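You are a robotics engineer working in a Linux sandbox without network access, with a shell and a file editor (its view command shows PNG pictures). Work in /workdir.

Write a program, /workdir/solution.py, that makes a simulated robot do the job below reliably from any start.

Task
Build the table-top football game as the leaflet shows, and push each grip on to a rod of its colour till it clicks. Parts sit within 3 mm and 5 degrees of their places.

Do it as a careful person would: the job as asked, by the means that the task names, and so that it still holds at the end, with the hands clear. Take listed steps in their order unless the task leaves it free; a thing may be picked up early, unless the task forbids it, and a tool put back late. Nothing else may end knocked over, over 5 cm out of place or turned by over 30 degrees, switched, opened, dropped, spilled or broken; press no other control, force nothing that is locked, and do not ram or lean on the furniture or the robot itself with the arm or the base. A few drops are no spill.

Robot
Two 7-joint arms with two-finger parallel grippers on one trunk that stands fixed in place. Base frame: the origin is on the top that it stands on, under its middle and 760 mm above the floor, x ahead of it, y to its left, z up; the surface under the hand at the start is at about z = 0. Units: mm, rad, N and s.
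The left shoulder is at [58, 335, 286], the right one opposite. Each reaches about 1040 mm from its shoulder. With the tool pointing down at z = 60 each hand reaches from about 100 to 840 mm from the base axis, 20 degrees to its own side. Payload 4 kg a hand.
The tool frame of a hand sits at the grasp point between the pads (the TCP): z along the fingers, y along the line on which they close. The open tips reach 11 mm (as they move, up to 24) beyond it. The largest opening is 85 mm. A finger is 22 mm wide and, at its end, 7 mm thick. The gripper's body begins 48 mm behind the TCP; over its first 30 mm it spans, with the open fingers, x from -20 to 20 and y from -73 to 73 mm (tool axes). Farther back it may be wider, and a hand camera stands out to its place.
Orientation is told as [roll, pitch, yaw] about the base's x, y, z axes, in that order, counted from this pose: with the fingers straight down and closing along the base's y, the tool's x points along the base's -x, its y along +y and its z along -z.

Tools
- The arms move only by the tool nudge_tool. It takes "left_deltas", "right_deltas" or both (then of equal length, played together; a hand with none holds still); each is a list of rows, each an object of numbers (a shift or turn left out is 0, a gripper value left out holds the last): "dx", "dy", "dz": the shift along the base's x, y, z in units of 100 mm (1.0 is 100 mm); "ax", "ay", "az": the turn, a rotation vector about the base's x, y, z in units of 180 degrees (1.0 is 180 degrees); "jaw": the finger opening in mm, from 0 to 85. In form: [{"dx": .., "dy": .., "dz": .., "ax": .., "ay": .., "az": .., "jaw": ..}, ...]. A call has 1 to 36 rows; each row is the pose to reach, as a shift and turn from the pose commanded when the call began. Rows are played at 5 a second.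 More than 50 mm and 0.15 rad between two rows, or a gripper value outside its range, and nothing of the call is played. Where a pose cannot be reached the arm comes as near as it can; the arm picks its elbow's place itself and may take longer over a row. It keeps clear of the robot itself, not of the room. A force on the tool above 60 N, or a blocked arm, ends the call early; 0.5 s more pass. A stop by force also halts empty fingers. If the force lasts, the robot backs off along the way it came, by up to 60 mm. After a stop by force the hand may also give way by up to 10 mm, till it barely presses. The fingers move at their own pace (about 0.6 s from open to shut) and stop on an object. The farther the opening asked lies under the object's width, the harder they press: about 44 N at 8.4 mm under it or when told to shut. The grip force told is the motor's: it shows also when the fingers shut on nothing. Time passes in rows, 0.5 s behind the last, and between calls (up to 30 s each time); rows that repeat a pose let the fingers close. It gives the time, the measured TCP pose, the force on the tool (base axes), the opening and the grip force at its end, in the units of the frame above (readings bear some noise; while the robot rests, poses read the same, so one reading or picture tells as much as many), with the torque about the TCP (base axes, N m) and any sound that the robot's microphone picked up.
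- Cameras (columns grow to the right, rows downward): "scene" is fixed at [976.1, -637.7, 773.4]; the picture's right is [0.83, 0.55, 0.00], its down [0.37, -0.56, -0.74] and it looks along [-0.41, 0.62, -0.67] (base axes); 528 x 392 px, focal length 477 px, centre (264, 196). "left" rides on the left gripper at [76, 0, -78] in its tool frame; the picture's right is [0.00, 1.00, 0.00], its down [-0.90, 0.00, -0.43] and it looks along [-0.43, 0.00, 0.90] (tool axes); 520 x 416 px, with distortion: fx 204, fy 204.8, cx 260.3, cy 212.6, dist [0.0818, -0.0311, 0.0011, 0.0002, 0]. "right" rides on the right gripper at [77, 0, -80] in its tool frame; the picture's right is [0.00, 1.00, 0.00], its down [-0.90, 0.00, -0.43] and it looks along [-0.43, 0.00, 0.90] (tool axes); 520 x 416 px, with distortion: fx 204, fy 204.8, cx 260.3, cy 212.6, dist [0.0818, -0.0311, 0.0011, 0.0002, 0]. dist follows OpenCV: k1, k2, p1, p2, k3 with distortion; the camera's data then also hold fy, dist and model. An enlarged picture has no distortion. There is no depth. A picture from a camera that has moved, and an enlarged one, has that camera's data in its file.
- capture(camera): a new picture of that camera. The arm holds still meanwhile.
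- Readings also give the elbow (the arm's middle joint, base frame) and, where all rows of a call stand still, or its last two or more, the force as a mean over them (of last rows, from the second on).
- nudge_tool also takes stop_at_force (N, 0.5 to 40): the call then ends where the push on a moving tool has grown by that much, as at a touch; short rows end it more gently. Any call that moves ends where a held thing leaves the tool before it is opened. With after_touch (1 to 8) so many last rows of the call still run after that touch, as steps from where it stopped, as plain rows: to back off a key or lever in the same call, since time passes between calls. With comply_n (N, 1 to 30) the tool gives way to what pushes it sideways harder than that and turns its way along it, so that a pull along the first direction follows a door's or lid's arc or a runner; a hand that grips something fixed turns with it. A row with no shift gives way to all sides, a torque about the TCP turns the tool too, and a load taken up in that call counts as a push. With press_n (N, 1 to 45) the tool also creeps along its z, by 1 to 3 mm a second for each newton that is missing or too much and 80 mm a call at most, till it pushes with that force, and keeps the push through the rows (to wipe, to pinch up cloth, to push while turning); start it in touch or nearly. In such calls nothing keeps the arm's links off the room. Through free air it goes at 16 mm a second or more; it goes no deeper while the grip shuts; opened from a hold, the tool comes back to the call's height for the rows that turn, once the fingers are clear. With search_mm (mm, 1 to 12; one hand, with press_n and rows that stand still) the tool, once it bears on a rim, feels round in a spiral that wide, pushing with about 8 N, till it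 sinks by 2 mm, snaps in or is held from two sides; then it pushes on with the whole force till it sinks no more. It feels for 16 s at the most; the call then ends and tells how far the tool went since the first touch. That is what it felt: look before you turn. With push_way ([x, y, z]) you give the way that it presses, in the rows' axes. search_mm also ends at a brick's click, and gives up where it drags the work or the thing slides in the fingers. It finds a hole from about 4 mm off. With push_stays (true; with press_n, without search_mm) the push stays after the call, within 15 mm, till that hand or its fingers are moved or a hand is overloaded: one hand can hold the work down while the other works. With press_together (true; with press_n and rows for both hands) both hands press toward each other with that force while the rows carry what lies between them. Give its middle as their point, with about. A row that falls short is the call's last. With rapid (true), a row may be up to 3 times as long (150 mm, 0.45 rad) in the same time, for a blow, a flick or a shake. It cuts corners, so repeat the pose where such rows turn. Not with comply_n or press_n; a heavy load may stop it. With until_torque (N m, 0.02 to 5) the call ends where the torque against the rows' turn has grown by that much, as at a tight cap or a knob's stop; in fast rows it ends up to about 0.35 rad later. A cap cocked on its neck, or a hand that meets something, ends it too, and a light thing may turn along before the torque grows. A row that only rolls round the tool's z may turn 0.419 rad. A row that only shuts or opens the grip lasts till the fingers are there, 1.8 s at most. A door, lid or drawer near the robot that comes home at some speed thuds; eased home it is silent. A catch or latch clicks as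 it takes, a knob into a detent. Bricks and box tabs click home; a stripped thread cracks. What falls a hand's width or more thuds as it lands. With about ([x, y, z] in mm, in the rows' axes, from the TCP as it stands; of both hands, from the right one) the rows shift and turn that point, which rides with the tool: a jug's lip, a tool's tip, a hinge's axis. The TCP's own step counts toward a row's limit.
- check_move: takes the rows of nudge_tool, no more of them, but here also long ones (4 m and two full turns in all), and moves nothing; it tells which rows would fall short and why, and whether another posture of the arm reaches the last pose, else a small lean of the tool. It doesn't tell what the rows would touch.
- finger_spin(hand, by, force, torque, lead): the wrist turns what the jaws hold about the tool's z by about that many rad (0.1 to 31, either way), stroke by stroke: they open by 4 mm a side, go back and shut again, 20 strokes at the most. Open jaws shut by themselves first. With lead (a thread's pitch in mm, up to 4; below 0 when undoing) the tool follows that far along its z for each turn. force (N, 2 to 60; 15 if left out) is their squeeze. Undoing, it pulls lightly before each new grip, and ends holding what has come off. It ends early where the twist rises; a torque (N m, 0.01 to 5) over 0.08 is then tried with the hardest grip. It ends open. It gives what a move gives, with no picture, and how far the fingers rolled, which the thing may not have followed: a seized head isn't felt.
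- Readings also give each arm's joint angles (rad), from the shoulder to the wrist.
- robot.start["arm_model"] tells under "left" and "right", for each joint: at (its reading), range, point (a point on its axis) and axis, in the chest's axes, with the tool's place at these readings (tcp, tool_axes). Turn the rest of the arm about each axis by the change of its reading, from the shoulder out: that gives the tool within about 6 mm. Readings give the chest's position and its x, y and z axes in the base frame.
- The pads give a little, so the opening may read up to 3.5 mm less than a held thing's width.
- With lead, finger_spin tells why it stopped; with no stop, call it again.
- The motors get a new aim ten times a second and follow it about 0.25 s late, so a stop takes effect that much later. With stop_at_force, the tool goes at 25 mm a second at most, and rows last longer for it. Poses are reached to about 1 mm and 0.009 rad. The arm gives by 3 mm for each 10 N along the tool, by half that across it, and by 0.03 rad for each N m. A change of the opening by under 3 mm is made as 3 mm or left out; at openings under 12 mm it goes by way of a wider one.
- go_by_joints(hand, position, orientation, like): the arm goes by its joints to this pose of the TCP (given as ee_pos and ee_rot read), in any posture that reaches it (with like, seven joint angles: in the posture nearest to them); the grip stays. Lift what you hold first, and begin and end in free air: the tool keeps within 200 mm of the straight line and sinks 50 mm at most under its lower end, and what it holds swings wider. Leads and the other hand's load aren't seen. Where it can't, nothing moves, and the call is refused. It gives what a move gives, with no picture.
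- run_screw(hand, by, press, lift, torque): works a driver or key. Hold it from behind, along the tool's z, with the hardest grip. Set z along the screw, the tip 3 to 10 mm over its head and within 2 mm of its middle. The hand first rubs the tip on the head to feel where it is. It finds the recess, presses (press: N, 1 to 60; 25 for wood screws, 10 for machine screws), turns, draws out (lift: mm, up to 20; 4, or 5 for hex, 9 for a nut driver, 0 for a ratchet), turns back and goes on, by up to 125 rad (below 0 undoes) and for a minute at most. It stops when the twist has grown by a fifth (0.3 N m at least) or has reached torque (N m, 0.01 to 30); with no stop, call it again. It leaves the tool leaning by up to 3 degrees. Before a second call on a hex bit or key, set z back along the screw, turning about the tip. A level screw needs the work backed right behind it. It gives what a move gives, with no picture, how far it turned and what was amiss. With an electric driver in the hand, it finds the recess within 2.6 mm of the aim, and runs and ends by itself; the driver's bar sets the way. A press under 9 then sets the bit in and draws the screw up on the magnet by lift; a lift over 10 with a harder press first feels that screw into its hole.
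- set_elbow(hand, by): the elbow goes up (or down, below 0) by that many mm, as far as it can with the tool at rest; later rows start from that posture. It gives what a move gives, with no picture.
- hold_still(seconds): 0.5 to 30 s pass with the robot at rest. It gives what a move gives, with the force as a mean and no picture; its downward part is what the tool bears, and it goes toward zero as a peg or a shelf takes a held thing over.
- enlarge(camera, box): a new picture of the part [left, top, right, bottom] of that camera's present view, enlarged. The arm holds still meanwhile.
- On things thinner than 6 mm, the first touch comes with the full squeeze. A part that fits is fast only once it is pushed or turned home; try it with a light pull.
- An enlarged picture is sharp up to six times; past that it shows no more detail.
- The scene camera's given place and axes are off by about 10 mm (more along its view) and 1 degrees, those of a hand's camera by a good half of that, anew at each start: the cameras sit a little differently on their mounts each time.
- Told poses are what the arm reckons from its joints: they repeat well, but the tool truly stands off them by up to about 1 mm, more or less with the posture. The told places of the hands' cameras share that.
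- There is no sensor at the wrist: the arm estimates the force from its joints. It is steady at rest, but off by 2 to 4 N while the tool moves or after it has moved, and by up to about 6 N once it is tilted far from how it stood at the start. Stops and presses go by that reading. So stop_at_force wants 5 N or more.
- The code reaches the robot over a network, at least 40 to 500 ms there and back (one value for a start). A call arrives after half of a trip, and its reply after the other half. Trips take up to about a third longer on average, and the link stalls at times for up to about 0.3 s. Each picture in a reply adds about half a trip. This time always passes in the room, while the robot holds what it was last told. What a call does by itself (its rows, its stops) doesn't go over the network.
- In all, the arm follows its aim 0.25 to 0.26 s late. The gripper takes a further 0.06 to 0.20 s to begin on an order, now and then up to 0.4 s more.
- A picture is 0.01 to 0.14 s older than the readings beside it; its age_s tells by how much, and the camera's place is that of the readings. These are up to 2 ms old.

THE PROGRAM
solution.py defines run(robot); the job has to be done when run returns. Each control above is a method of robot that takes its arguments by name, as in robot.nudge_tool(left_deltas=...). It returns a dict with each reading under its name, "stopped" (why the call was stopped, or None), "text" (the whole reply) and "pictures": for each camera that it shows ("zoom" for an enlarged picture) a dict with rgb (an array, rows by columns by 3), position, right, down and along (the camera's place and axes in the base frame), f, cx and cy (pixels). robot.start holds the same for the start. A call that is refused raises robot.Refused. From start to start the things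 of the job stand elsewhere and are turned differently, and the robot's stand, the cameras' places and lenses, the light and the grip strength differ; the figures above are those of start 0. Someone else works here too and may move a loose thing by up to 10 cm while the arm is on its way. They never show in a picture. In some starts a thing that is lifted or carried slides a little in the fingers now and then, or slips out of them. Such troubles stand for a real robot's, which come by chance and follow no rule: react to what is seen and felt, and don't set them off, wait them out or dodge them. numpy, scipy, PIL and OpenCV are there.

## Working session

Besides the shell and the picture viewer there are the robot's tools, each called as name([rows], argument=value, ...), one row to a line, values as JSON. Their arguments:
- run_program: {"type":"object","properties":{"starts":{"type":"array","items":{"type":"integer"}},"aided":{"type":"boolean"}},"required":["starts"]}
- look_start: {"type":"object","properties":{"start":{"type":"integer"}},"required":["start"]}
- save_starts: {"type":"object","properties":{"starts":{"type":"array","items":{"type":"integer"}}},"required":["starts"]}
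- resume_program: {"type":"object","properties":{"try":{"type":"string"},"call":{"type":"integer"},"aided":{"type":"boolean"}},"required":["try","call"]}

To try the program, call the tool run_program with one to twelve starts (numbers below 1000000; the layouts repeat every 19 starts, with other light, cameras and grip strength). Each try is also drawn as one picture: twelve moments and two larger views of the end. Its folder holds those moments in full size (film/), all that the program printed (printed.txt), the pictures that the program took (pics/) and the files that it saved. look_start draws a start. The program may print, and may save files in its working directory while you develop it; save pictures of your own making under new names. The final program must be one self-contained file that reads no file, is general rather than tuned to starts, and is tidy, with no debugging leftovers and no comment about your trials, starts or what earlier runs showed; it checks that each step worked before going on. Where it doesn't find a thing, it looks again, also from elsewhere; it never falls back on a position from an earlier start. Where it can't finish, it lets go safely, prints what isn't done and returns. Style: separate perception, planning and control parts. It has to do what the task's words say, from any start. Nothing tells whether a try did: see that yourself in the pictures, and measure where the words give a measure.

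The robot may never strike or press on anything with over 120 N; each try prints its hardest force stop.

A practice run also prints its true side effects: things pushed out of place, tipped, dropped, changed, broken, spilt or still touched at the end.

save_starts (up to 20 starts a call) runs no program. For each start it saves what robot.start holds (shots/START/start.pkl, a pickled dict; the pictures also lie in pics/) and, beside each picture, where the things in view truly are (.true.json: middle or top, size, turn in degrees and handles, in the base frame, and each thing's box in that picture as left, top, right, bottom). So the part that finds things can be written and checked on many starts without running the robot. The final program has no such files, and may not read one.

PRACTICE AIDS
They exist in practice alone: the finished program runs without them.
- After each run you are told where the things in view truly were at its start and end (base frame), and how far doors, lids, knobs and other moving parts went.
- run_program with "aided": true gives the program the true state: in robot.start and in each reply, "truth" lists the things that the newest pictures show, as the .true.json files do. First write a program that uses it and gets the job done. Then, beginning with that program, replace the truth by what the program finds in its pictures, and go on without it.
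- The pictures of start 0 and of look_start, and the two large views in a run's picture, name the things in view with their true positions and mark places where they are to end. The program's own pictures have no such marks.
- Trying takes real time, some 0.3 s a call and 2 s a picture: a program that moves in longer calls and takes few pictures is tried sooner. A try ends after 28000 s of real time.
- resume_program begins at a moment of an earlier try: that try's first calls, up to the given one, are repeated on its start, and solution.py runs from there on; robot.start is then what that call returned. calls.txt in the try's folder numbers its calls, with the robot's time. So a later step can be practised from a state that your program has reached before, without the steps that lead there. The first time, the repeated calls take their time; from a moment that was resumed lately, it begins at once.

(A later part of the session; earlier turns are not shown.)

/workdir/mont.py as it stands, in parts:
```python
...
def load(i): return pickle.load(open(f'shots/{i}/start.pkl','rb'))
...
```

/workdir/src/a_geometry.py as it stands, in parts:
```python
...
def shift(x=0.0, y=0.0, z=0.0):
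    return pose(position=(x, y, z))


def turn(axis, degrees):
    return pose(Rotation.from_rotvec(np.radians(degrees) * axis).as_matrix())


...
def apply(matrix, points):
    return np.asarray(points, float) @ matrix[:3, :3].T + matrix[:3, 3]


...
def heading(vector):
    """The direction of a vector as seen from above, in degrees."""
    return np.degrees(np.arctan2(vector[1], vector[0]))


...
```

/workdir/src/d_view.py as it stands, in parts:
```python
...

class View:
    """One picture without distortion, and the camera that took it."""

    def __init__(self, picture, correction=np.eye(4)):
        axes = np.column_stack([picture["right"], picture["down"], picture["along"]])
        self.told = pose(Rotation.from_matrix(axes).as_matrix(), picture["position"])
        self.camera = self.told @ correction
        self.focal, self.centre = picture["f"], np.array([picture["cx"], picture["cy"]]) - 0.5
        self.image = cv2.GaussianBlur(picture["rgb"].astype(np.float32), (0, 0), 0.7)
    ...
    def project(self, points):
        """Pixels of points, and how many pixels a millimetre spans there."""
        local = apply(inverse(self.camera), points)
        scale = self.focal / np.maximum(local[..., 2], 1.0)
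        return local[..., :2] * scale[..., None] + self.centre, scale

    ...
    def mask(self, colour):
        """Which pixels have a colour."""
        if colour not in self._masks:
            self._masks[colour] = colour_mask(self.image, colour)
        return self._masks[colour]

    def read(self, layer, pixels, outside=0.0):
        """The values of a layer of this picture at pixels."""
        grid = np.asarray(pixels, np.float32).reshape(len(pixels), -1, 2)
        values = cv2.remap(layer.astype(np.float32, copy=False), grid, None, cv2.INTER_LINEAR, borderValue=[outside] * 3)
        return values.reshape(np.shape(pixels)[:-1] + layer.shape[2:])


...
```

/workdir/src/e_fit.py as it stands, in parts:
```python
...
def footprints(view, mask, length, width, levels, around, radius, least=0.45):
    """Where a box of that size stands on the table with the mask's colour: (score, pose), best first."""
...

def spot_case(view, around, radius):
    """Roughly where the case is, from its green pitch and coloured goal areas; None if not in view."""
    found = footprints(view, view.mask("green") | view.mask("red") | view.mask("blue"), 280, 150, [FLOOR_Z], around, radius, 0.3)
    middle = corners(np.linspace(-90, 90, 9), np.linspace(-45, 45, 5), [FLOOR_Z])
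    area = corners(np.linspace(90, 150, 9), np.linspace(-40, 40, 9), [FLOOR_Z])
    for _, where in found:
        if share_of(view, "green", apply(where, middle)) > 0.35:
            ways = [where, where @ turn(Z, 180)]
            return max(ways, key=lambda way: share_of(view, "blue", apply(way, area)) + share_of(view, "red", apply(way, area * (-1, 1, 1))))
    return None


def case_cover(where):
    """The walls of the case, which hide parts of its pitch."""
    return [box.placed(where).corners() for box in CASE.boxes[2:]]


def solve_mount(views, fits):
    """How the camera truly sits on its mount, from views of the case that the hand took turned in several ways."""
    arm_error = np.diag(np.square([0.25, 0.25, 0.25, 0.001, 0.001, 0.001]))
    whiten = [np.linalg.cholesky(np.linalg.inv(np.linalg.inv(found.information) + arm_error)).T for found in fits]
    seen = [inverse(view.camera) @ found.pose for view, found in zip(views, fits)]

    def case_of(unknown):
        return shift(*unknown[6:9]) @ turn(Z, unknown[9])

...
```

View /workdir/v/a.png

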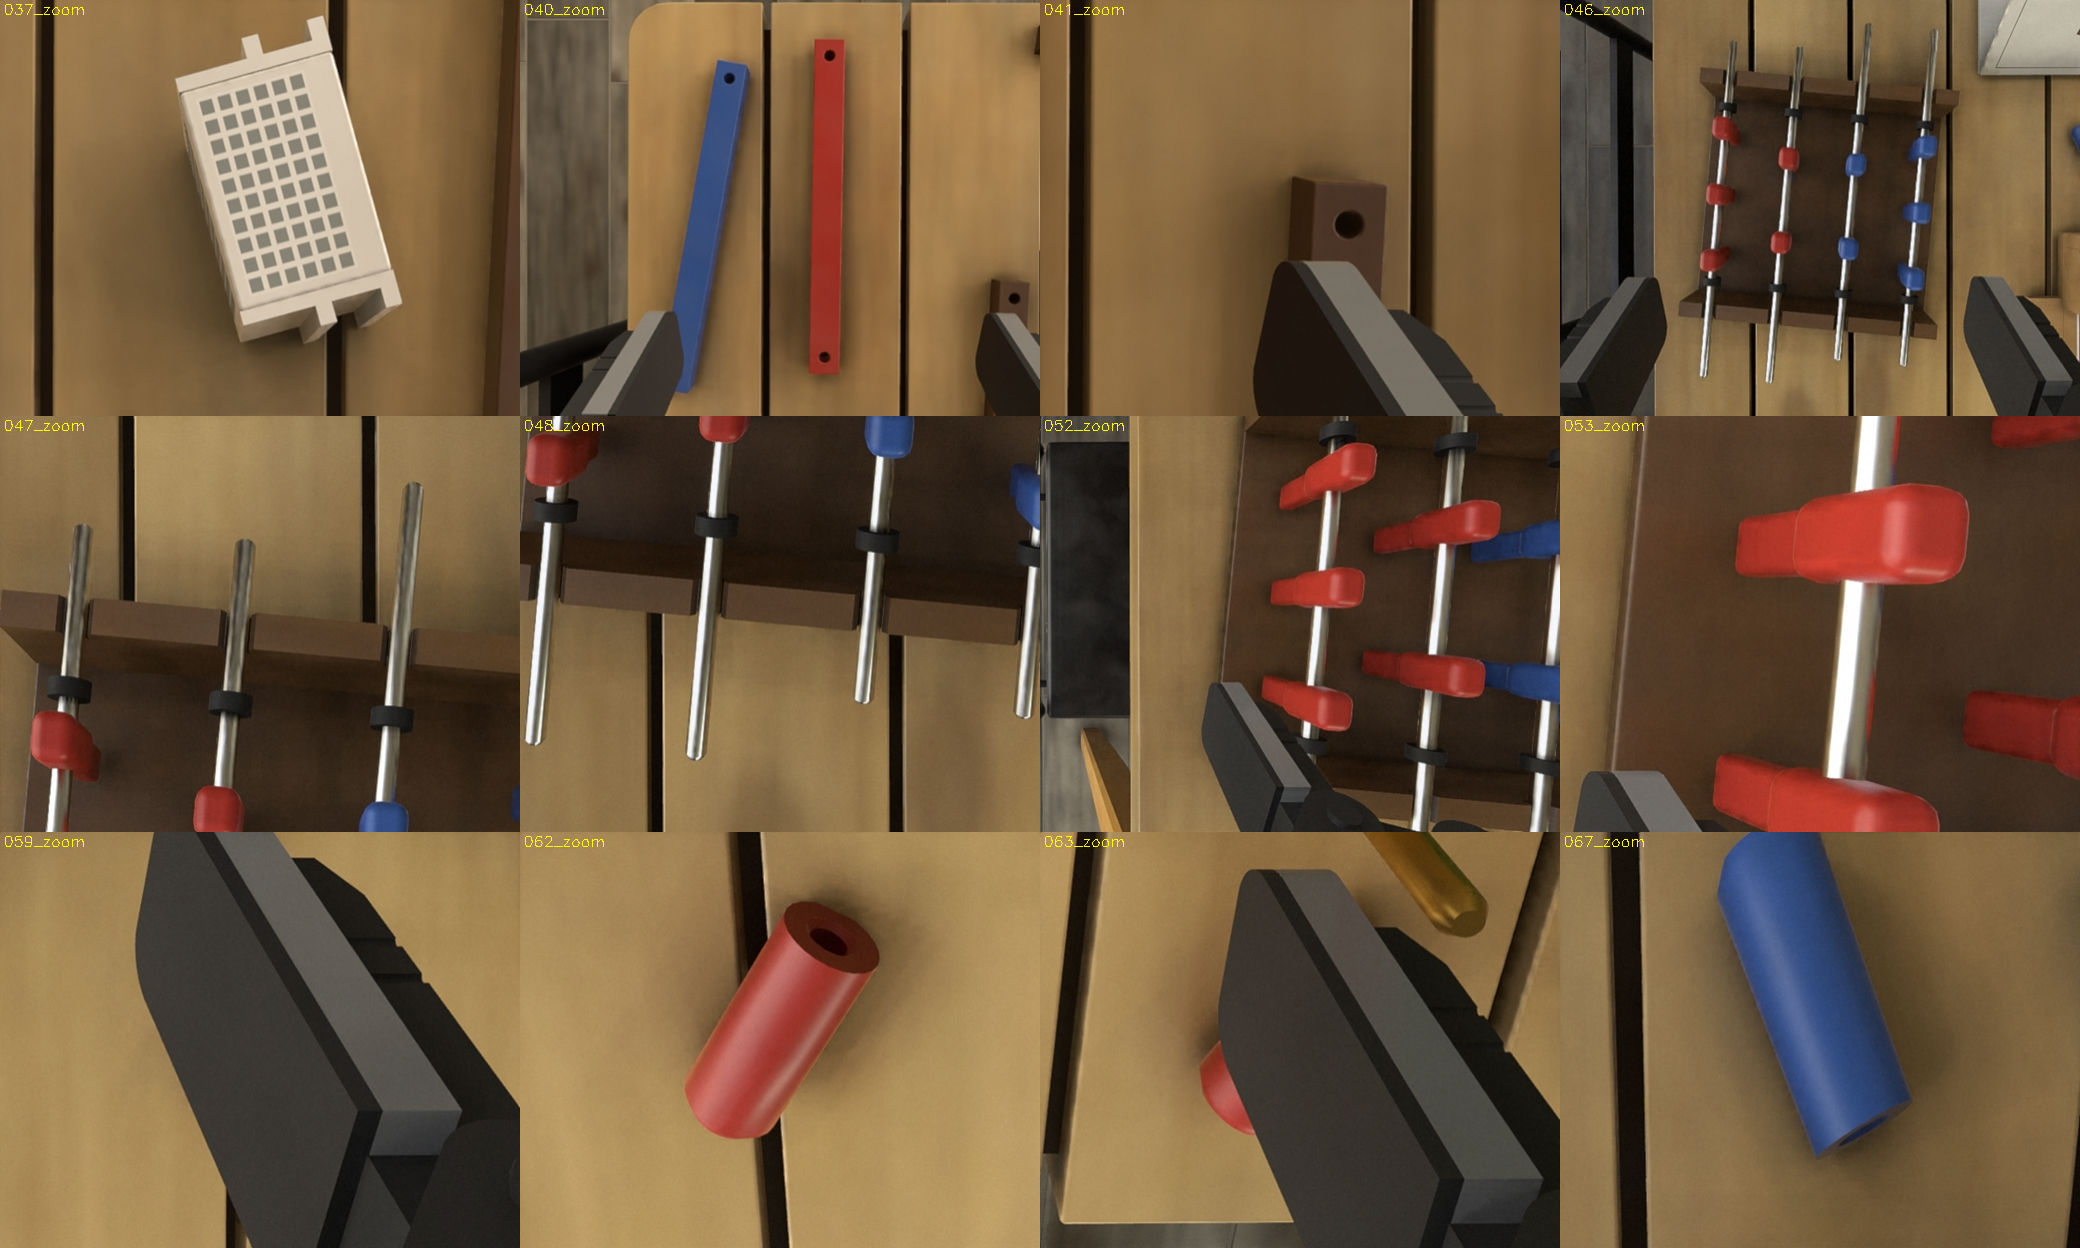

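View /workdir/v/m_scene0.png

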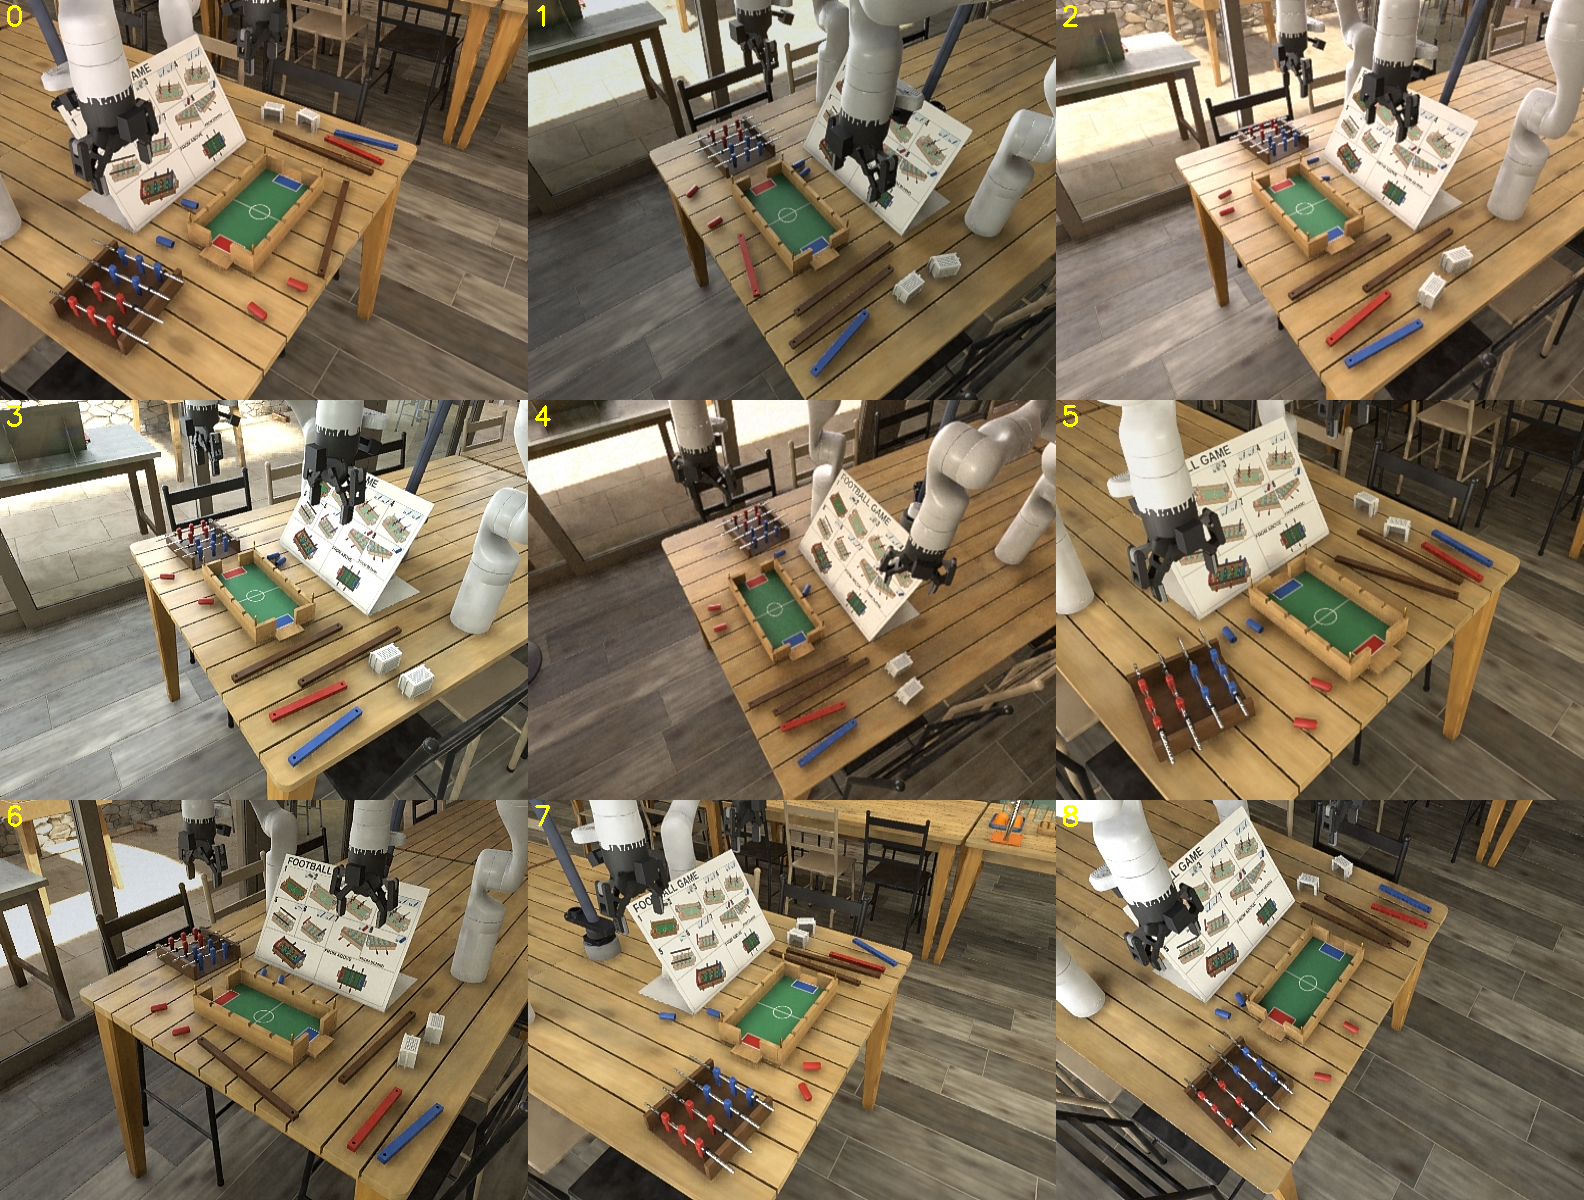

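View /workdir/v/m_scene1.png

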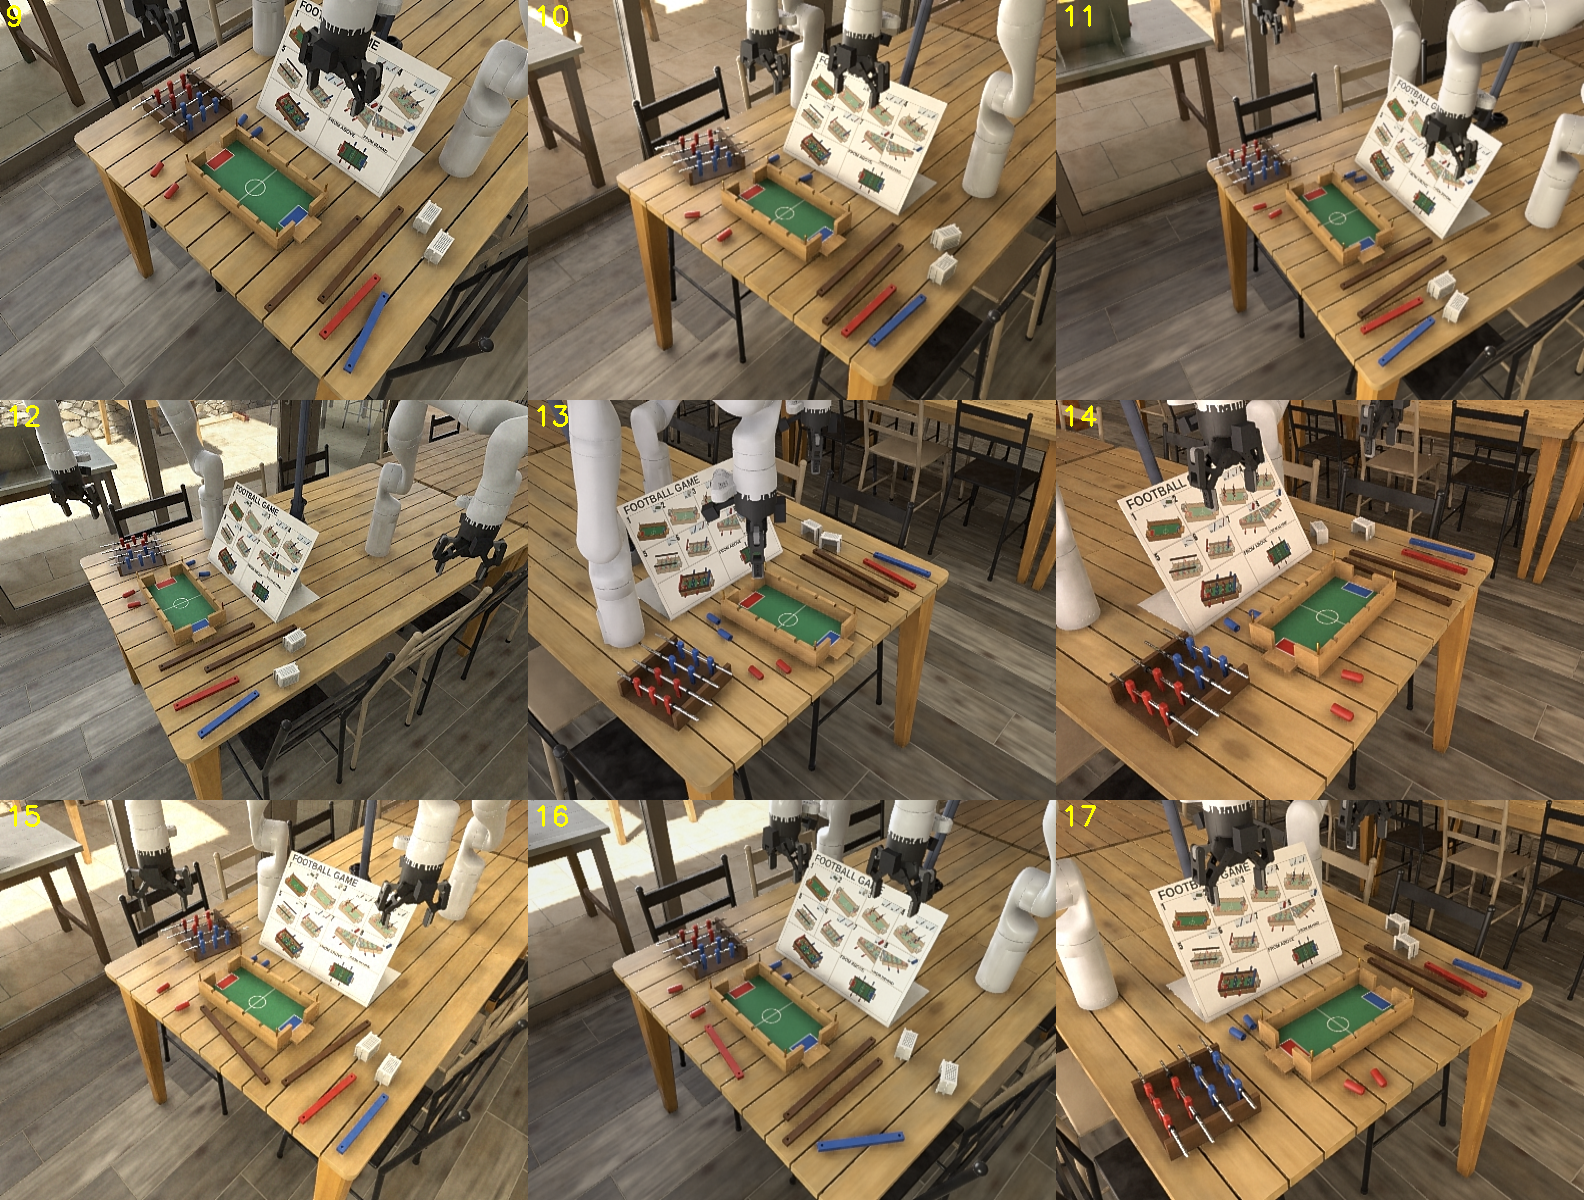

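```bash
cd /workdir && df -h . | tail -1 && python3 - <<'E'
import re
s=open('src/e_fit.py').read()
a=s.index('def spot_case'); b=s.index('def case_cover')
new='''def spot_case(view, around, radius):
    """Roughly where the case is, from its pitch's colours and lines; None if it is not in view."""
    patches = footprints(view, view.mask("green"), 230, 110, [FLOOR_Z], around, radius, 0.2)
    if not patches:
        return None
    x, y = np.meshgrid(np.arange(-140, 141, 2.0), np.arange(-74, 75, 2.0))
    area = (np.abs(x) > 107) & (np.abs(y) < 34)
    lines = (np.abs(x) < 2.5) | (np.abs(np.hypot(x, y) - 23.3) < 2.5)
    pattern = np.dstack([1.0 - 2 * area, 3 * area * (x < 0), 3 * area * (x > 0), 12 * (lines - lines.mean())])
    light, green = view.image.min(2), view.mask("green")
    span = 2 * int(5 * view.project(patches[0][1][:3, 3])[1]) + 5
    ridges = (light > 1.15 * cv2.blur(light, (span, span))) & (cv2.blur(green.astype(np.float32), (span, span)) > 0.35)
    layers = np.dstack([green, view.mask("red"), view.mask("blue"), ridges]).astype(np.float32)
    x, y = np.meshgrid(np.arange(-220, 221, 2.0), np.arange(-124, 125, 2.0))
    best = (0.3 * area.size, None)
    for angle in np.add.outer([0, 180], np.arange(-9, 9.1, 1.5)).flat:
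        frame = patches[0][1] @ turn(Z, angle)
        ground = view.read(layers, view.project(apply(frame, np.dstack([x, y, np.full_like(x, FLOOR_Z)])))[0])
        _, score, _, (column, row) = cv2.minMaxLoc(cv2.matchTemplate(ground, pattern.astype(np.float32), cv2.TM_CCORR))
        if score > best[0]:
            best = (score, frame @ shift(2 * column - 80, 2 * row - 50))
    return best[1]


'''
s=s[:a]+new+s[b:]
open('src/e_fit.py','w').write(s)
E
sed -i 's/borderValue=\[outside\] \* 3/borderValue=[outside] * 4/' src/d_view.py
python3 t_fit.py
cat > t_case.py <<'E'
import glob,pickle,time,json
for f in 'a_geometry b_kit c_hand d_view e_fit'.split(): exec(open(f'src/{f}.py').read())
np.set_printoptions(precision=1,suppress=True,linewidth=200)
for i in range(19):
    S=pickle.load(open(f'shots/{i}/start.pkl','rb')); T=json.load(open(f'shots/{i}/pics/000_scene.true.json'))['things']
    c=[t for t in T if 'case' in t['name']][0]
    v=View(S['pictures']['scene']); t=time.time(); w=spot_case(v,np.array([450,0,0]),800)
    print(i,c['centre'],c['yaw'],None if w is None else (w[:2,3]-c['centre'][:2],round(heading(w[:3,0])-c['yaw'],1)),'%.2f'%(time.time()-t), [t for t in T if 'leaf' in t['name']])
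E
python3 t_case.py; grep -l leaf shots/*/pics/*.true.json | head -3
```

```text
/dev/vda        252G  1.6G   80G   2% /
[569.333  26.   ] 89.99999999999999 [569.99   25.659  -4.868   0.009   0.004   1.571] 1.0 0.9828571428571429 [0.11  0.044 0.196 0.002 0.01  0.001] 0.2200157642364502 0.05323505401611328
[576.5    18.833] 89.99999999999999 [575.765  19.376  -4.401  -0.004   0.01    1.57 ] 1.0 0.9714285714285714 [0.12  0.041 0.19  0.002 0.011 0.001] 0.20887351036071777 0.05268549919128418
[581.5    25.167] 89.99999999999999 [581.784  24.888  -4.784  -0.014   0.003   1.57 ] 1.0 0.9712643678160919 [0.112 0.044 0.194 0.002 0.01  0.001] 0.20642828941345215 0.05334830284118652
[571.779  28.42 ] -9.0 [571.4    30.613  -1.473   0.047   0.052  -0.198] 0.24096385542168675 0.9431818181818182 [0.521 0.583 1.137 0.011 0.009 0.005] 0.21369600296020508 0.05243110656738281
[578.5   20.25] 89.99999999999999 [575.811  18.615  -3.915  -0.008   0.01    1.574] 1.0 0.9137931034482759 [0.133 0.053 0.182 0.002 0.004 0.001] 0.20330142974853516 0.05088973045349121
[96.869 72.678 16.469  0.447  0.135 -2.421] [575.871  30.127   4.965  -0.     -0.     -2.337] 497.9906227056622
goal [483.572 350.724  22.551   0.001  -0.      1.86 ] 0.27 0.29 [0.214 0.119 0.477 0.003 0.003 0.003] 0.03
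goal [479.928 353.395  31.352   0.02    0.103   1.822] 0.28 0.28 [0.275 0.192 0.535 0.008 0.012 0.004] 0.02
goal [486.502 341.968  22.27   -0.002   0.007   1.6  ] 0.08 0.64 [0.63  0.357 0.664 0.002 0.003 0.012] 0.05
goal [528.033 339.091  73.333   0.401   0.017   1.998] 0.16 0.32 [0.35  0.151 0.38  0.003 0.006 0.006] 0.05
goal [485.256 349.233  23.306  -0.      0.002   1.781] 0.12 0.55 [0.125 0.226 0.454 0.002 0.002 0.006] 0.05
goal [604.358  85.89  408.094   0.882  -0.758   0.329] 0.01 0.32 [2.589 7.083 0.915 0.093 0.035 0.143] 0.01
red end bar [674.055 379.618   5.252   0.001  -0.      3.105] 0.04 1.00 [0.14  0.379 0.385 0.003 0.003 0.003] 0.11
red end bar [674.285 381.599  -5.452  -0.243   0.358   3.01 ] 0.00 1.00 [60.  60.  30.   0.3  0.3  1. ] 0.01
red end bar [677.553 378.056   4.073   0.004   0.      3.077] 0.05 1.00 [0.203 0.236 0.385 0.003 0.003 0.002] 0.10
red end bar [675.983 380.667  10.982   0.159   0.074   3.053] 0.07 1.00 [1.098 1.24  3.409 0.035 0.029 0.008] 0.02
red end bar [676.508 378.876   5.873  -0.     -0.      3.132] 0.07 1.00 [0.715 0.363 0.777 0.003 0.003 0.004] 0.09
red end bar [670.624 380.993   1.625  -0.24   -0.062   3.085] 0.07 1.00 [3.482 2.638 7.029 0.063 0.066 0.037] 0.01
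side rail [486.864 285.207   6.719  -0.002  -0.      3.082] 0.05 1.00 [0.235 0.196 0.377 0.003 0.003 0.002] 0.08
side rail [490.149 315.477 101.314   0.772  -0.255   2.789] 0.06 1.00 [1.322 2.051 0.601 0.199 0.057 0.114] 0.02
0 [525.0, 25.0, 41.0] 90.0 (array([-3.7,  6.6]), np.float64(-0.0)) 0.21 []
1 [475.0, 25.0, 41.0] 90.0 (array([ 2.9, 17.6]), np.float64(-1.5)) 0.21 []
2 [525.0, 25.0, 41.0] 90.0 (array([-0.1, 27.2]), np.float64(-1.5)) 0.20 []
3 [475.0, -25.0, 41.0] 90.0 (array([-3.8,  0.8]), np.float64(0.0)) 0.30 []
4 [495.0, -389.0, 41.0] 45.0 (array([4.6, 5.2]), np.float64(0.0)) 0.28 [{'name': 'football game leaflet', 'centre': [308.0, -169.0, 133.0], 'size': [420.0, 193.0, 265.0], 'yaw': 44.0, 'tilt': 0, 'foot_top_z': [0.0, 265.0], 'box': [270, 68, 395, 237]}]
5 [524.0, 11.0, 41.0] 178.0 (array([-14. ,  13.6]), np.float64(0.5)) 0.21 []
6 [575.0, 25.0, 41.0] 90.0 (array([-2.4, 24.1]), np.float64(-1.5)) 0.20 []
7 [625.0, 25.0, 41.0] 90.0 (array([  0.1, -24.3]), np.float64(-1.5)) 0.20 [{'name': 'football game leaflet', 'centre': [330.0, 118.0, 133.0], 'size': [420.0, 193.0, 265.0], 'yaw': 91.0, 'tilt': 0, 'foot_top_z': [0.0, 265.0], 'box': [98, 49, 247, 211]}]
8 [525.0, 25.0, 41.0] 90.0 (array([-2.7, 24.4]), np.float64(0.0)) 0.20 []
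9 [475.0, 25.0, 41.0] 90.0 (array([16.8,  0.6]), np.float64(-0.0)) 0.20 []
10 [525.0, 25.0, 41.0] 90.0 (array([  2.7, -17.2]), np.float64(-0.0)) 0.20 [{'name': 'football game leaflet', 'centre': [221.0, 25.0, 133.0], 'size': [420.0, 193.0, 265.0], 'yaw': 90.0, 'tilt': 0, 'foot_top_z': [0.0, 265.0], 'box': [255, 51, 419, 211]}]
11 [575.0, 25.0, 41.0] 90.0 (array([  6.3, -10. ]), np.float64(0.0)) 0.21 [{'name': 'football game leaflet', 'centre': [274.0, 33.0, 133.0], 'size': [420.0, 193.0, 265.0], 'yaw': 90.0, 'tilt': 0, 'foot_top_z': [0.0, 265.0], 'box': [299, 74, 446, 235]}]
12 [495.0, -318.0, 41.0] 45.0 (array([ -1. , -25.4]), np.float64(1.5)) 0.21 []
13 [461.0, -305.0, 41.0] -42.0 (array([-7.7, -0.9]), np.float64(-0.0)) 0.21 []
14 [525.0, -25.0, 41.0] 90.0 (array([-20.9,  18.1]), np.float64(0.0)) 0.20 [{'name': 'football game leaflet', 'centre': [229.0, -18.0, 133.0], 'size': [420.0, 193.0, 265.0], 'yaw': 90.0, 'tilt': 0, 'foot_top_z': [0.0, 265.0], 'box': [61, 42, 256, 232]}]
15 [495.0, -389.0, 41.0] 45.0 (array([-13.8,  -5.2]), np.float64(0.0)) 0.20 [{'name': 'football game leaflet', 'centre': [300.0, -163.0, 133.0], 'size': [420.0, 193.0, 265.0], 'yaw': 45.0, 'tilt': 0, 'foot_top_z': [0.0, 265.0], 'box': [259, 50, 417, 203]}]
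16 [625.0, 25.0, 41.0] 90.0 (array([27.8, -3.4]), np.float64(-0.0)) 0.25 [{'name': 'football game leaflet', 'centre': [335.0, 29.0, 133.0], 'size': [420.0, 193.0, 265.0], 'yaw': 92.0, 'tilt': 0, 'foot_top_z': [0.0, 265.0], 'box': [247, 49, 421, 223]}]
17 [525.0, 25.0, 41.0] 90.0 (array([ 3.6, 13.1]), np.float64(0.0)) 0.21 [{'name': 'football game leaflet', 'centre': [221.0, 25.0, 133.0], 'size': [420.0, 193.0, 265.0], 'yaw': 90.0, 'tilt': 0, 'foot_top_z': [0.0, 265.0], 'box': [94, 40, 286, 219]}]
18 [525.0, 25.0, 41.0] 90.0 (array([ 12.7, -18.9]), np.float64(-0.0)) 0.24 [{'name': 'football game leaflet', 'centre': [221.0, 25.0, 133.0], 'size': [420.0, 193.0, 265.0], 'yaw': 90.0, 'tilt': 0, 'foot_top_z': [0.0, 265.0], 'box': [78, 40, 227, 216]}]
shots/10/pics/000_left.true.json
shots/10/pics/000_right.true.json
shots/10/pics/000_scene.true.json
```

```bash
cd /workdir && python3 - <<'E'
s=open('src/e_fit.py').read()
a=s.index('def spot_case'); b=s.index('def case_cover')
new='''def level_grid(xs, ys, z, cell):
    """Points of a level rectangle, as the pixels of a map."""
    x, y = np.meshgrid(np.arange(xs[0], xs[1] + 0.1, cell), np.arange(ys[0], ys[1] + 0.1, cell))
    return np.dstack([x, y, np.full(x.shape, float(z))])


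def spot_case(view):
    """Roughly where the case is, from its pitch's colours and lines; None if it is not in view."""
    table, green = level_grid(*WORKSPACE, FLOOR_Z, 6.0), view.mask("green")
    density = cv2.GaussianBlur(view.read(green, view.project(table)[0]), (0, 0), 10)
    middle = table[np.unravel_index(density.argmax(), density.shape)]
    span = 2 * int(5 * view.project(middle)[1]) + 5
    light = view.image.min(2)
    ridges = (light > 1.15 * cv2.blur(light, (span, span))) & (cv2.blur(green.astype(np.float32), (span, span)) > 0.35)
    layers = np.dstack([green, view.mask("red"), view.mask("blue"), ridges]).astype(np.float32)
    x, y, _ = level_grid((-140, 140), (-74, 74), 0, 2.0).transpose(2, 0, 1)
    area = (np.abs(x) > 107) & (np.abs(y) < 34)
    lines = (np.abs(x) < 2.5) | (np.abs(np.hypot(x, y) - 23.3) < 2.5)
    pattern = np.dstack([1.0 - 2 * area, 3 * area * (x < 0), 3 * area * (x > 0), 12 * (lines - lines.mean())]).astype(np.float32)
    window = level_grid((-240, 240), (-134, 134), FLOOR_Z, 2.0)

    def match(angle):
        frame = shift(*middle[:2]) @ turn(Z, angle)
        ground = view.read(layers, view.project(apply(frame, window))[0])
        _, score, _, (column, row) = cv2.minMaxLoc(cv2.matchTemplate(ground, pattern, cv2.TM_CCORR))
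        return score / area.size, angle, frame @ shift(2 * column - 100, 2 * row - 60)

    rough = max(map(match, np.arange(0, 360, 6.0)))[1]
    score, _, where = max(map(match, rough + np.arange(-4, 4.1, 1.0)))
    return where if score > 0.3 else None


'''
s=s[:a]+new+s[b:]
open('src/e_fit.py','w').write(s)
s=open('src/d_view.py').read()
s=s.replace('class View:','WORKSPACE = (-100, 1100), (-900, 900)  # the part of the table that the hands can get to\n\n\nclass View:')
open('src/d_view.py','w').write(s)
E
sed -i 's/spot_case(v,np.array(\[[0-9,]*\]),[0-9]*)/spot_case(v)/' t_fit.py t_case.py; sed -i "s/, \[t for t in T if 'leaf' in t\['name'\]\]//" t_case.py
python3 t_fit.py; python3 t_case.py
```

```text
[570.  26.] 89.99999999999999 [569.989  25.66   -4.862   0.009   0.004   1.571] 1.0 0.9770114942528736 [0.11  0.044 0.195 0.002 0.01  0.001] 0.6278033256530762 0.05524134635925293
[576.034  19.93 ] 89.00000000000001 [575.764  19.376  -4.417  -0.003   0.011   1.57 ] 1.0 0.9712643678160919 [0.119 0.042 0.189 0.002 0.011 0.001] 0.4924933910369873 0.05227041244506836
[582.034  25.93 ] 89.00000000000001 [581.782  24.888  -4.785  -0.014   0.003   1.57 ] 1.0 0.9712643678160919 [0.113 0.044 0.195 0.002 0.01  0.001] 0.47448301315307617 0.05261111259460449
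[572.  30.] 89.99999999999999 [572.935  31.338  -4.135   0.007  -0.004   1.573] 1.0 0.9261363636363636 [0.124 0.095 0.226 0.002 0.003 0.001] 0.49701881408691406 0.054572343826293945
[577.964  20.104] 91.0 [575.81   18.617  -3.917  -0.008   0.01    1.574] 1.0 0.9147727272727273 [0.134 0.053 0.183 0.002 0.004 0.001] 0.49285387992858887 0.05375313758850098
[-3.252  1.97  -4.675  0.006 -0.008 -0.003] [575.811  25.311  -0.039   0.      0.      1.572] 2.2047316695200134
goal [484.08  351.244  21.129  -0.002  -0.002   1.846] 0.98 1.00 [0.045 0.042 0.074 0.002 0.003 0.001] 0.08
goal [484.251 351.222  21.159  -0.012  -0.009   1.846] 0.98 1.00 [0.09  0.081 0.076 0.004 0.005 0.001] 0.07
goal [485.216 351.601  21.309  -0.005  -0.005   1.846] 0.89 1.00 [0.116 0.041 0.084 0.001 0.001 0.001] 0.07
goal [484.644 351.429  22.058  -0.056  -0.069   1.848] 0.78 1.00 [0.099 0.039 0.093 0.002 0.002 0.001] 0.06
goal [484.75  350.774  21.197  -0.007  -0.001   1.844] 0.68 1.00 [0.079 0.045 0.08  0.001 0.001 0.001] 0.07
goal [484.775 350.759  21.203  -0.009  -0.002   1.844] 0.69 1.00 [0.081 0.046 0.081 0.001 0.001 0.001] 0.06
red end bar [675.494 379.087   5.507  -0.      0.      3.131] 0.94 1.00 [0.111 0.031 0.16  0.003 0.003 0.   ] 0.14
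red end bar [675.371 379.198   5.243  -0.008  -0.076   3.13 ] 0.93 1.00 [0.313 0.022 0.158 0.004 0.01  0.   ] 0.03
red end bar [675.781 378.878   5.797  -0.001   0.      3.131] 0.93 1.00 [0.111 0.03  0.166 0.003 0.003 0.   ] 0.12
red end bar [675.506 379.051   5.579  -0.017  -0.079   3.13 ] 0.94 1.00 [0.301 0.023 0.167 0.004 0.01  0.   ] 0.03
red end bar [675.184 380.044   4.761   0.001   0.001   3.129] 0.94 1.00 [0.126 0.109 0.134 0.003 0.003 0.002] 0.10
red end bar [675.679 380.274   4.56    0.02    0.234   3.131] 0.90 1.00 [0.33  0.141 0.176 0.014 0.009 0.007] 0.02
side rail [484.698 287.228   5.619   0.     -0.      3.098] 0.22 1.00 [0.257 0.058 0.245 0.003 0.003 0.001] 0.09
side rail [486.285 289.147   6.678   0.022  -0.793   2.986] 0.23 1.00 [1.887 0.118 0.321 0.025 0.027 0.001] 0.01
0 [525.0, 25.0, 41.0] 90.0 (array([-5.,  7.]), np.float64(-0.0)) 0.46
1 [475.0, 25.0, 41.0] 90.0 (array([ 3., 17.]), np.float64(-0.0)) 0.45
2 [525.0, 25.0, 41.0] 90.0 (array([ 1.1, 26.8]), np.float64(-1.0)) 0.45
3 [475.0, -25.0, 41.0] 90.0 (array([-3.1,  1.2]), np.float64(1.0)) 0.45
4 [495.0, -389.0, 41.0] 45.0 (array([4.7, 5. ]), np.float64(0.0)) 0.61
5 [524.0, 11.0, 41.0] 178.0 (array([-14.6,  14.9]), np.float64(0.0)) 0.45
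6 [575.0, 25.0, 41.0] 90.0 (array([-3., 23.]), np.float64(-0.0)) 0.45
7 [625.0, 25.0, 41.0] 90.0 (array([ -1.1, -23.2]), np.float64(-1.0)) 0.45
8 [525.0, 25.0, 41.0] 90.0 (array([-3., 25.]), np.float64(-0.0)) 0.45
9 [475.0, 25.0, 41.0] 90.0 (array([17., -1.]), np.float64(-0.0)) 0.45
10 [525.0, 25.0, 41.0] 90.0 (array([  3., -17.]), np.float64(-0.0)) 0.45
11 [575.0, 25.0, 41.0] 90.0 (array([  7., -11.]), np.float64(-0.0)) 0.45
12 [495.0, -318.0, 41.0] 45.0 (array([ -3.1, -25.1]), np.float64(2.0)) 0.45
13 [461.0, -305.0, 41.0] -42.0 (array([-7.1, -0.7]), np.float64(1.0)) 0.46
14 [525.0, -25.0, 41.0] 90.0 (array([-20.9,  17.3]), np.float64(1.0)) 0.46
15 [495.0, -389.0, 41.0] 45.0 (array([-13.5,  -6.1]), np.float64(1.0)) 0.47
16 [625.0, 25.0, 41.0] 90.0 (array([27.1, -3.2]), np.float64(-1.0)) 0.45
17 [525.0, 25.0, 41.0] 90.0 (array([ 4.9, 12.7]), np.float64(-1.0)) 0.45
18 [525.0, 25.0, 41.0] 90.0 (array([ 13., -19.]), np.float64(-0.0)) 0.46
```

```bash
cd /workdir && python3 - <<'E'
import pickle,numpy as np
np.set_printoptions(precision=1,suppress=True,linewidth=200)
for i in (0,4,7,12,13):
    S=pickle.load(open(f'shots/{i}/start.pkl','rb'))
    print(i,[ (k,np.round(S[k],2)) for k in ('left_ee_pos','right_ee_pos','left_ee_rot','right_ee_rot','chest position')])
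print(S.keys()); print(np.array(S['arm_model']['left']['point'])); print(np.array(S['arm_model']['right']['point'])); print(S['arm_model']['left']['range'])
print({k:(v if k!='rgb' else v.shape) for k,v in S['pictures']['left'].items()})
E
cat runs/006_start6/calls.txt | head -12; cat t_ik.py
```

```text
0 [('left_ee_pos', array([418.1, 192.9, 277. ])), ('right_ee_pos', array([ 471.1, -270.5,  301. ])), ('left_ee_rot', array([0., 0., 0.])), ('right_ee_rot', array([0., 0., 0.])), ('chest position', array([ -0. ,  -0.1, 285.6]))]
4 [('left_ee_pos', array([541.2, -54.2, 305.7])), ('right_ee_pos', array([ 444.3, -556.9,  358. ])), ('left_ee_rot', array([0., 0., 0.])), ('right_ee_rot', array([-0., -0., -0.])), ('chest position', array([ -0. ,   0.1, 285.7]))]
7 [('left_ee_pos', array([407.4, 212.9, 341.6])), ('right_ee_pos', array([ 424.9, -176. ,  310.8])), ('left_ee_rot', array([0., 0., 0.])), ('right_ee_rot', array([0., 0., 0.])), ('chest position', array([  0. ,   0. , 285.7]))]
12 [('left_ee_pos', array([519.9, 450.4, 262. ])), ('right_ee_pos', array([ 417.9, -625.8,  259.7])), ('left_ee_rot', array([ 0., -0.,  0.])), ('right_ee_rot', array([0., 0., 0.])), ('chest position', array([ -0. ,  -0. , 285.9]))]
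13 [('left_ee_pos', array([543. ,  -4. , 291.4])), ('right_ee_pos', array([ 394.4, -487.6,  321. ])), ('left_ee_rot', array([ 0.,  0., -0.])), ('right_ee_rot', array([0., 0., 0.])), ('chest position', array([  0.2,  -0. , 285.8]))]
dict_keys(['stopped', 'text', 'time', 'left_ee_pos', 'left_ee_rot', 'left_ft_force', 'left_torque', 'left_width', 'left_gripper_force', 'left_joint angles', 'left_elbow', 'right_ee_pos', 'right_ee_rot', 'right_ft_force', 'right_torque', 'right_width', 'right_gripper_force', 'right_joint angles', 'right_elbow', 'chest position', 'chest axes', 'pictures', 'arm_model'])
[[  60.   330.  -128.3]
 [  62.6  334.7    0. ]
 [ 186.9  272.5  158.1]
 [ 304.   199.8  317.2]
 [ 461.2   62.8  316.2]
 [ 543.    -4.5  315.3]
 [ 542.9   -4.3  147.8]]
[[  60.  -330.  -128.3]
 [  60.5 -335.3    0. ]
 [  94.8 -338.4  207.7]
 [ 131.7 -329.6  414.7]
 [ 306.9 -432.6  367.9]
 [ 394.4 -487.6  344.4]
 [ 394.5 -487.4  177. ]]
[[-3.05433, 3.05433], [-2.19911, 2.19911], [-3.05433, 3.05433], [0.03491, 2.53073], [-3.05433, 3.05433], [-2.04204, 2.04204], [-3.05433, 3.05433]]
{'position': array([465.4,  -4.7, 371.5]), 'right': array([0., 1., 0.]), 'down': array([ 0.9, -0. ,  0.4]), 'along': array([ 0.4,  0. , -0.9]), 'f': 204.0, 'cx': 260.3, 'cy': 212.6, 'fy': 204.8, 'dist': array([ 0.1, -0. ,  0. ,  0. ,  0. ]), 'model': 'radial', 'age_s': 0.015, 'rgb': (416, 520, 3)}
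1 2.4 s nudge_tool
2 3.9 s nudge_tool
3 8.1 s go_by_joints
4 8.3 s capture
5 8.6 s capture
6 9.0 s enlarge
7 9.3 s enlarge
8 9.7 s enlarge
9 17.6 s go_by_joints
10 17.8 s capture
11 18.2 s capture
12 18.5 s enlarge
exec(open('src/a_geometry.py').read()); exec(open('src/f_arm.py').read())
import pickle,time
np.set_printoptions(precision=3,suppress=True,linewidth=200)
s=pickle.load(open('shots/6/start.pkl','rb'))
for h in('left','right'):
    a=Arm(s['arm_model'][h],s); rng=np.random.default_rng(0)
    q=rng.uniform([-1.5,0.1,-1,0.46,-2,0.3,-2.8],[1.5,1.3,1,2.4,2,1.9,2.8],(1000,7))
    T=a.forward(q)[2]; t=time.time(); q2,ok=a.solve(T,q[:,2]); print(time.time()-t,ok.mean(),(np.abs(q2-q).max(1)<0.02).mean())
    T2=a.forward(q2)[2]; print(np.abs(T2-T)[ok].max(0))
    print(a.forward(np.array([s[h+'_joint angles']]))[2][0],s[h+'_ee_pos'],a.wrist)
# told camera mount
R0=np.diag([-1.,1,-1]); V=[]
for i in range(19):
    d=pickle.load(open(f'shots/{i}/start.pkl','rb'))
    for h in['left','right']:
        c=d['pictures'][h]; T=pose(Rotation.from_euler('xyz',d[h+'_ee_rot']).as_matrix()@R0,d[h+'_ee_pos'])
        V.append(to_vector(inverse(T)@pose(Rotation.from_matrix(np.column_stack([c['right'],c['down'],c['along']])).as_matrix(),c['position'])))
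V=np.array(V); print(V[0::2].mean(0),V[1::2].mean(0),V.std(0)); print(from_vector(V.mean(0)).round(4).tolist())
```

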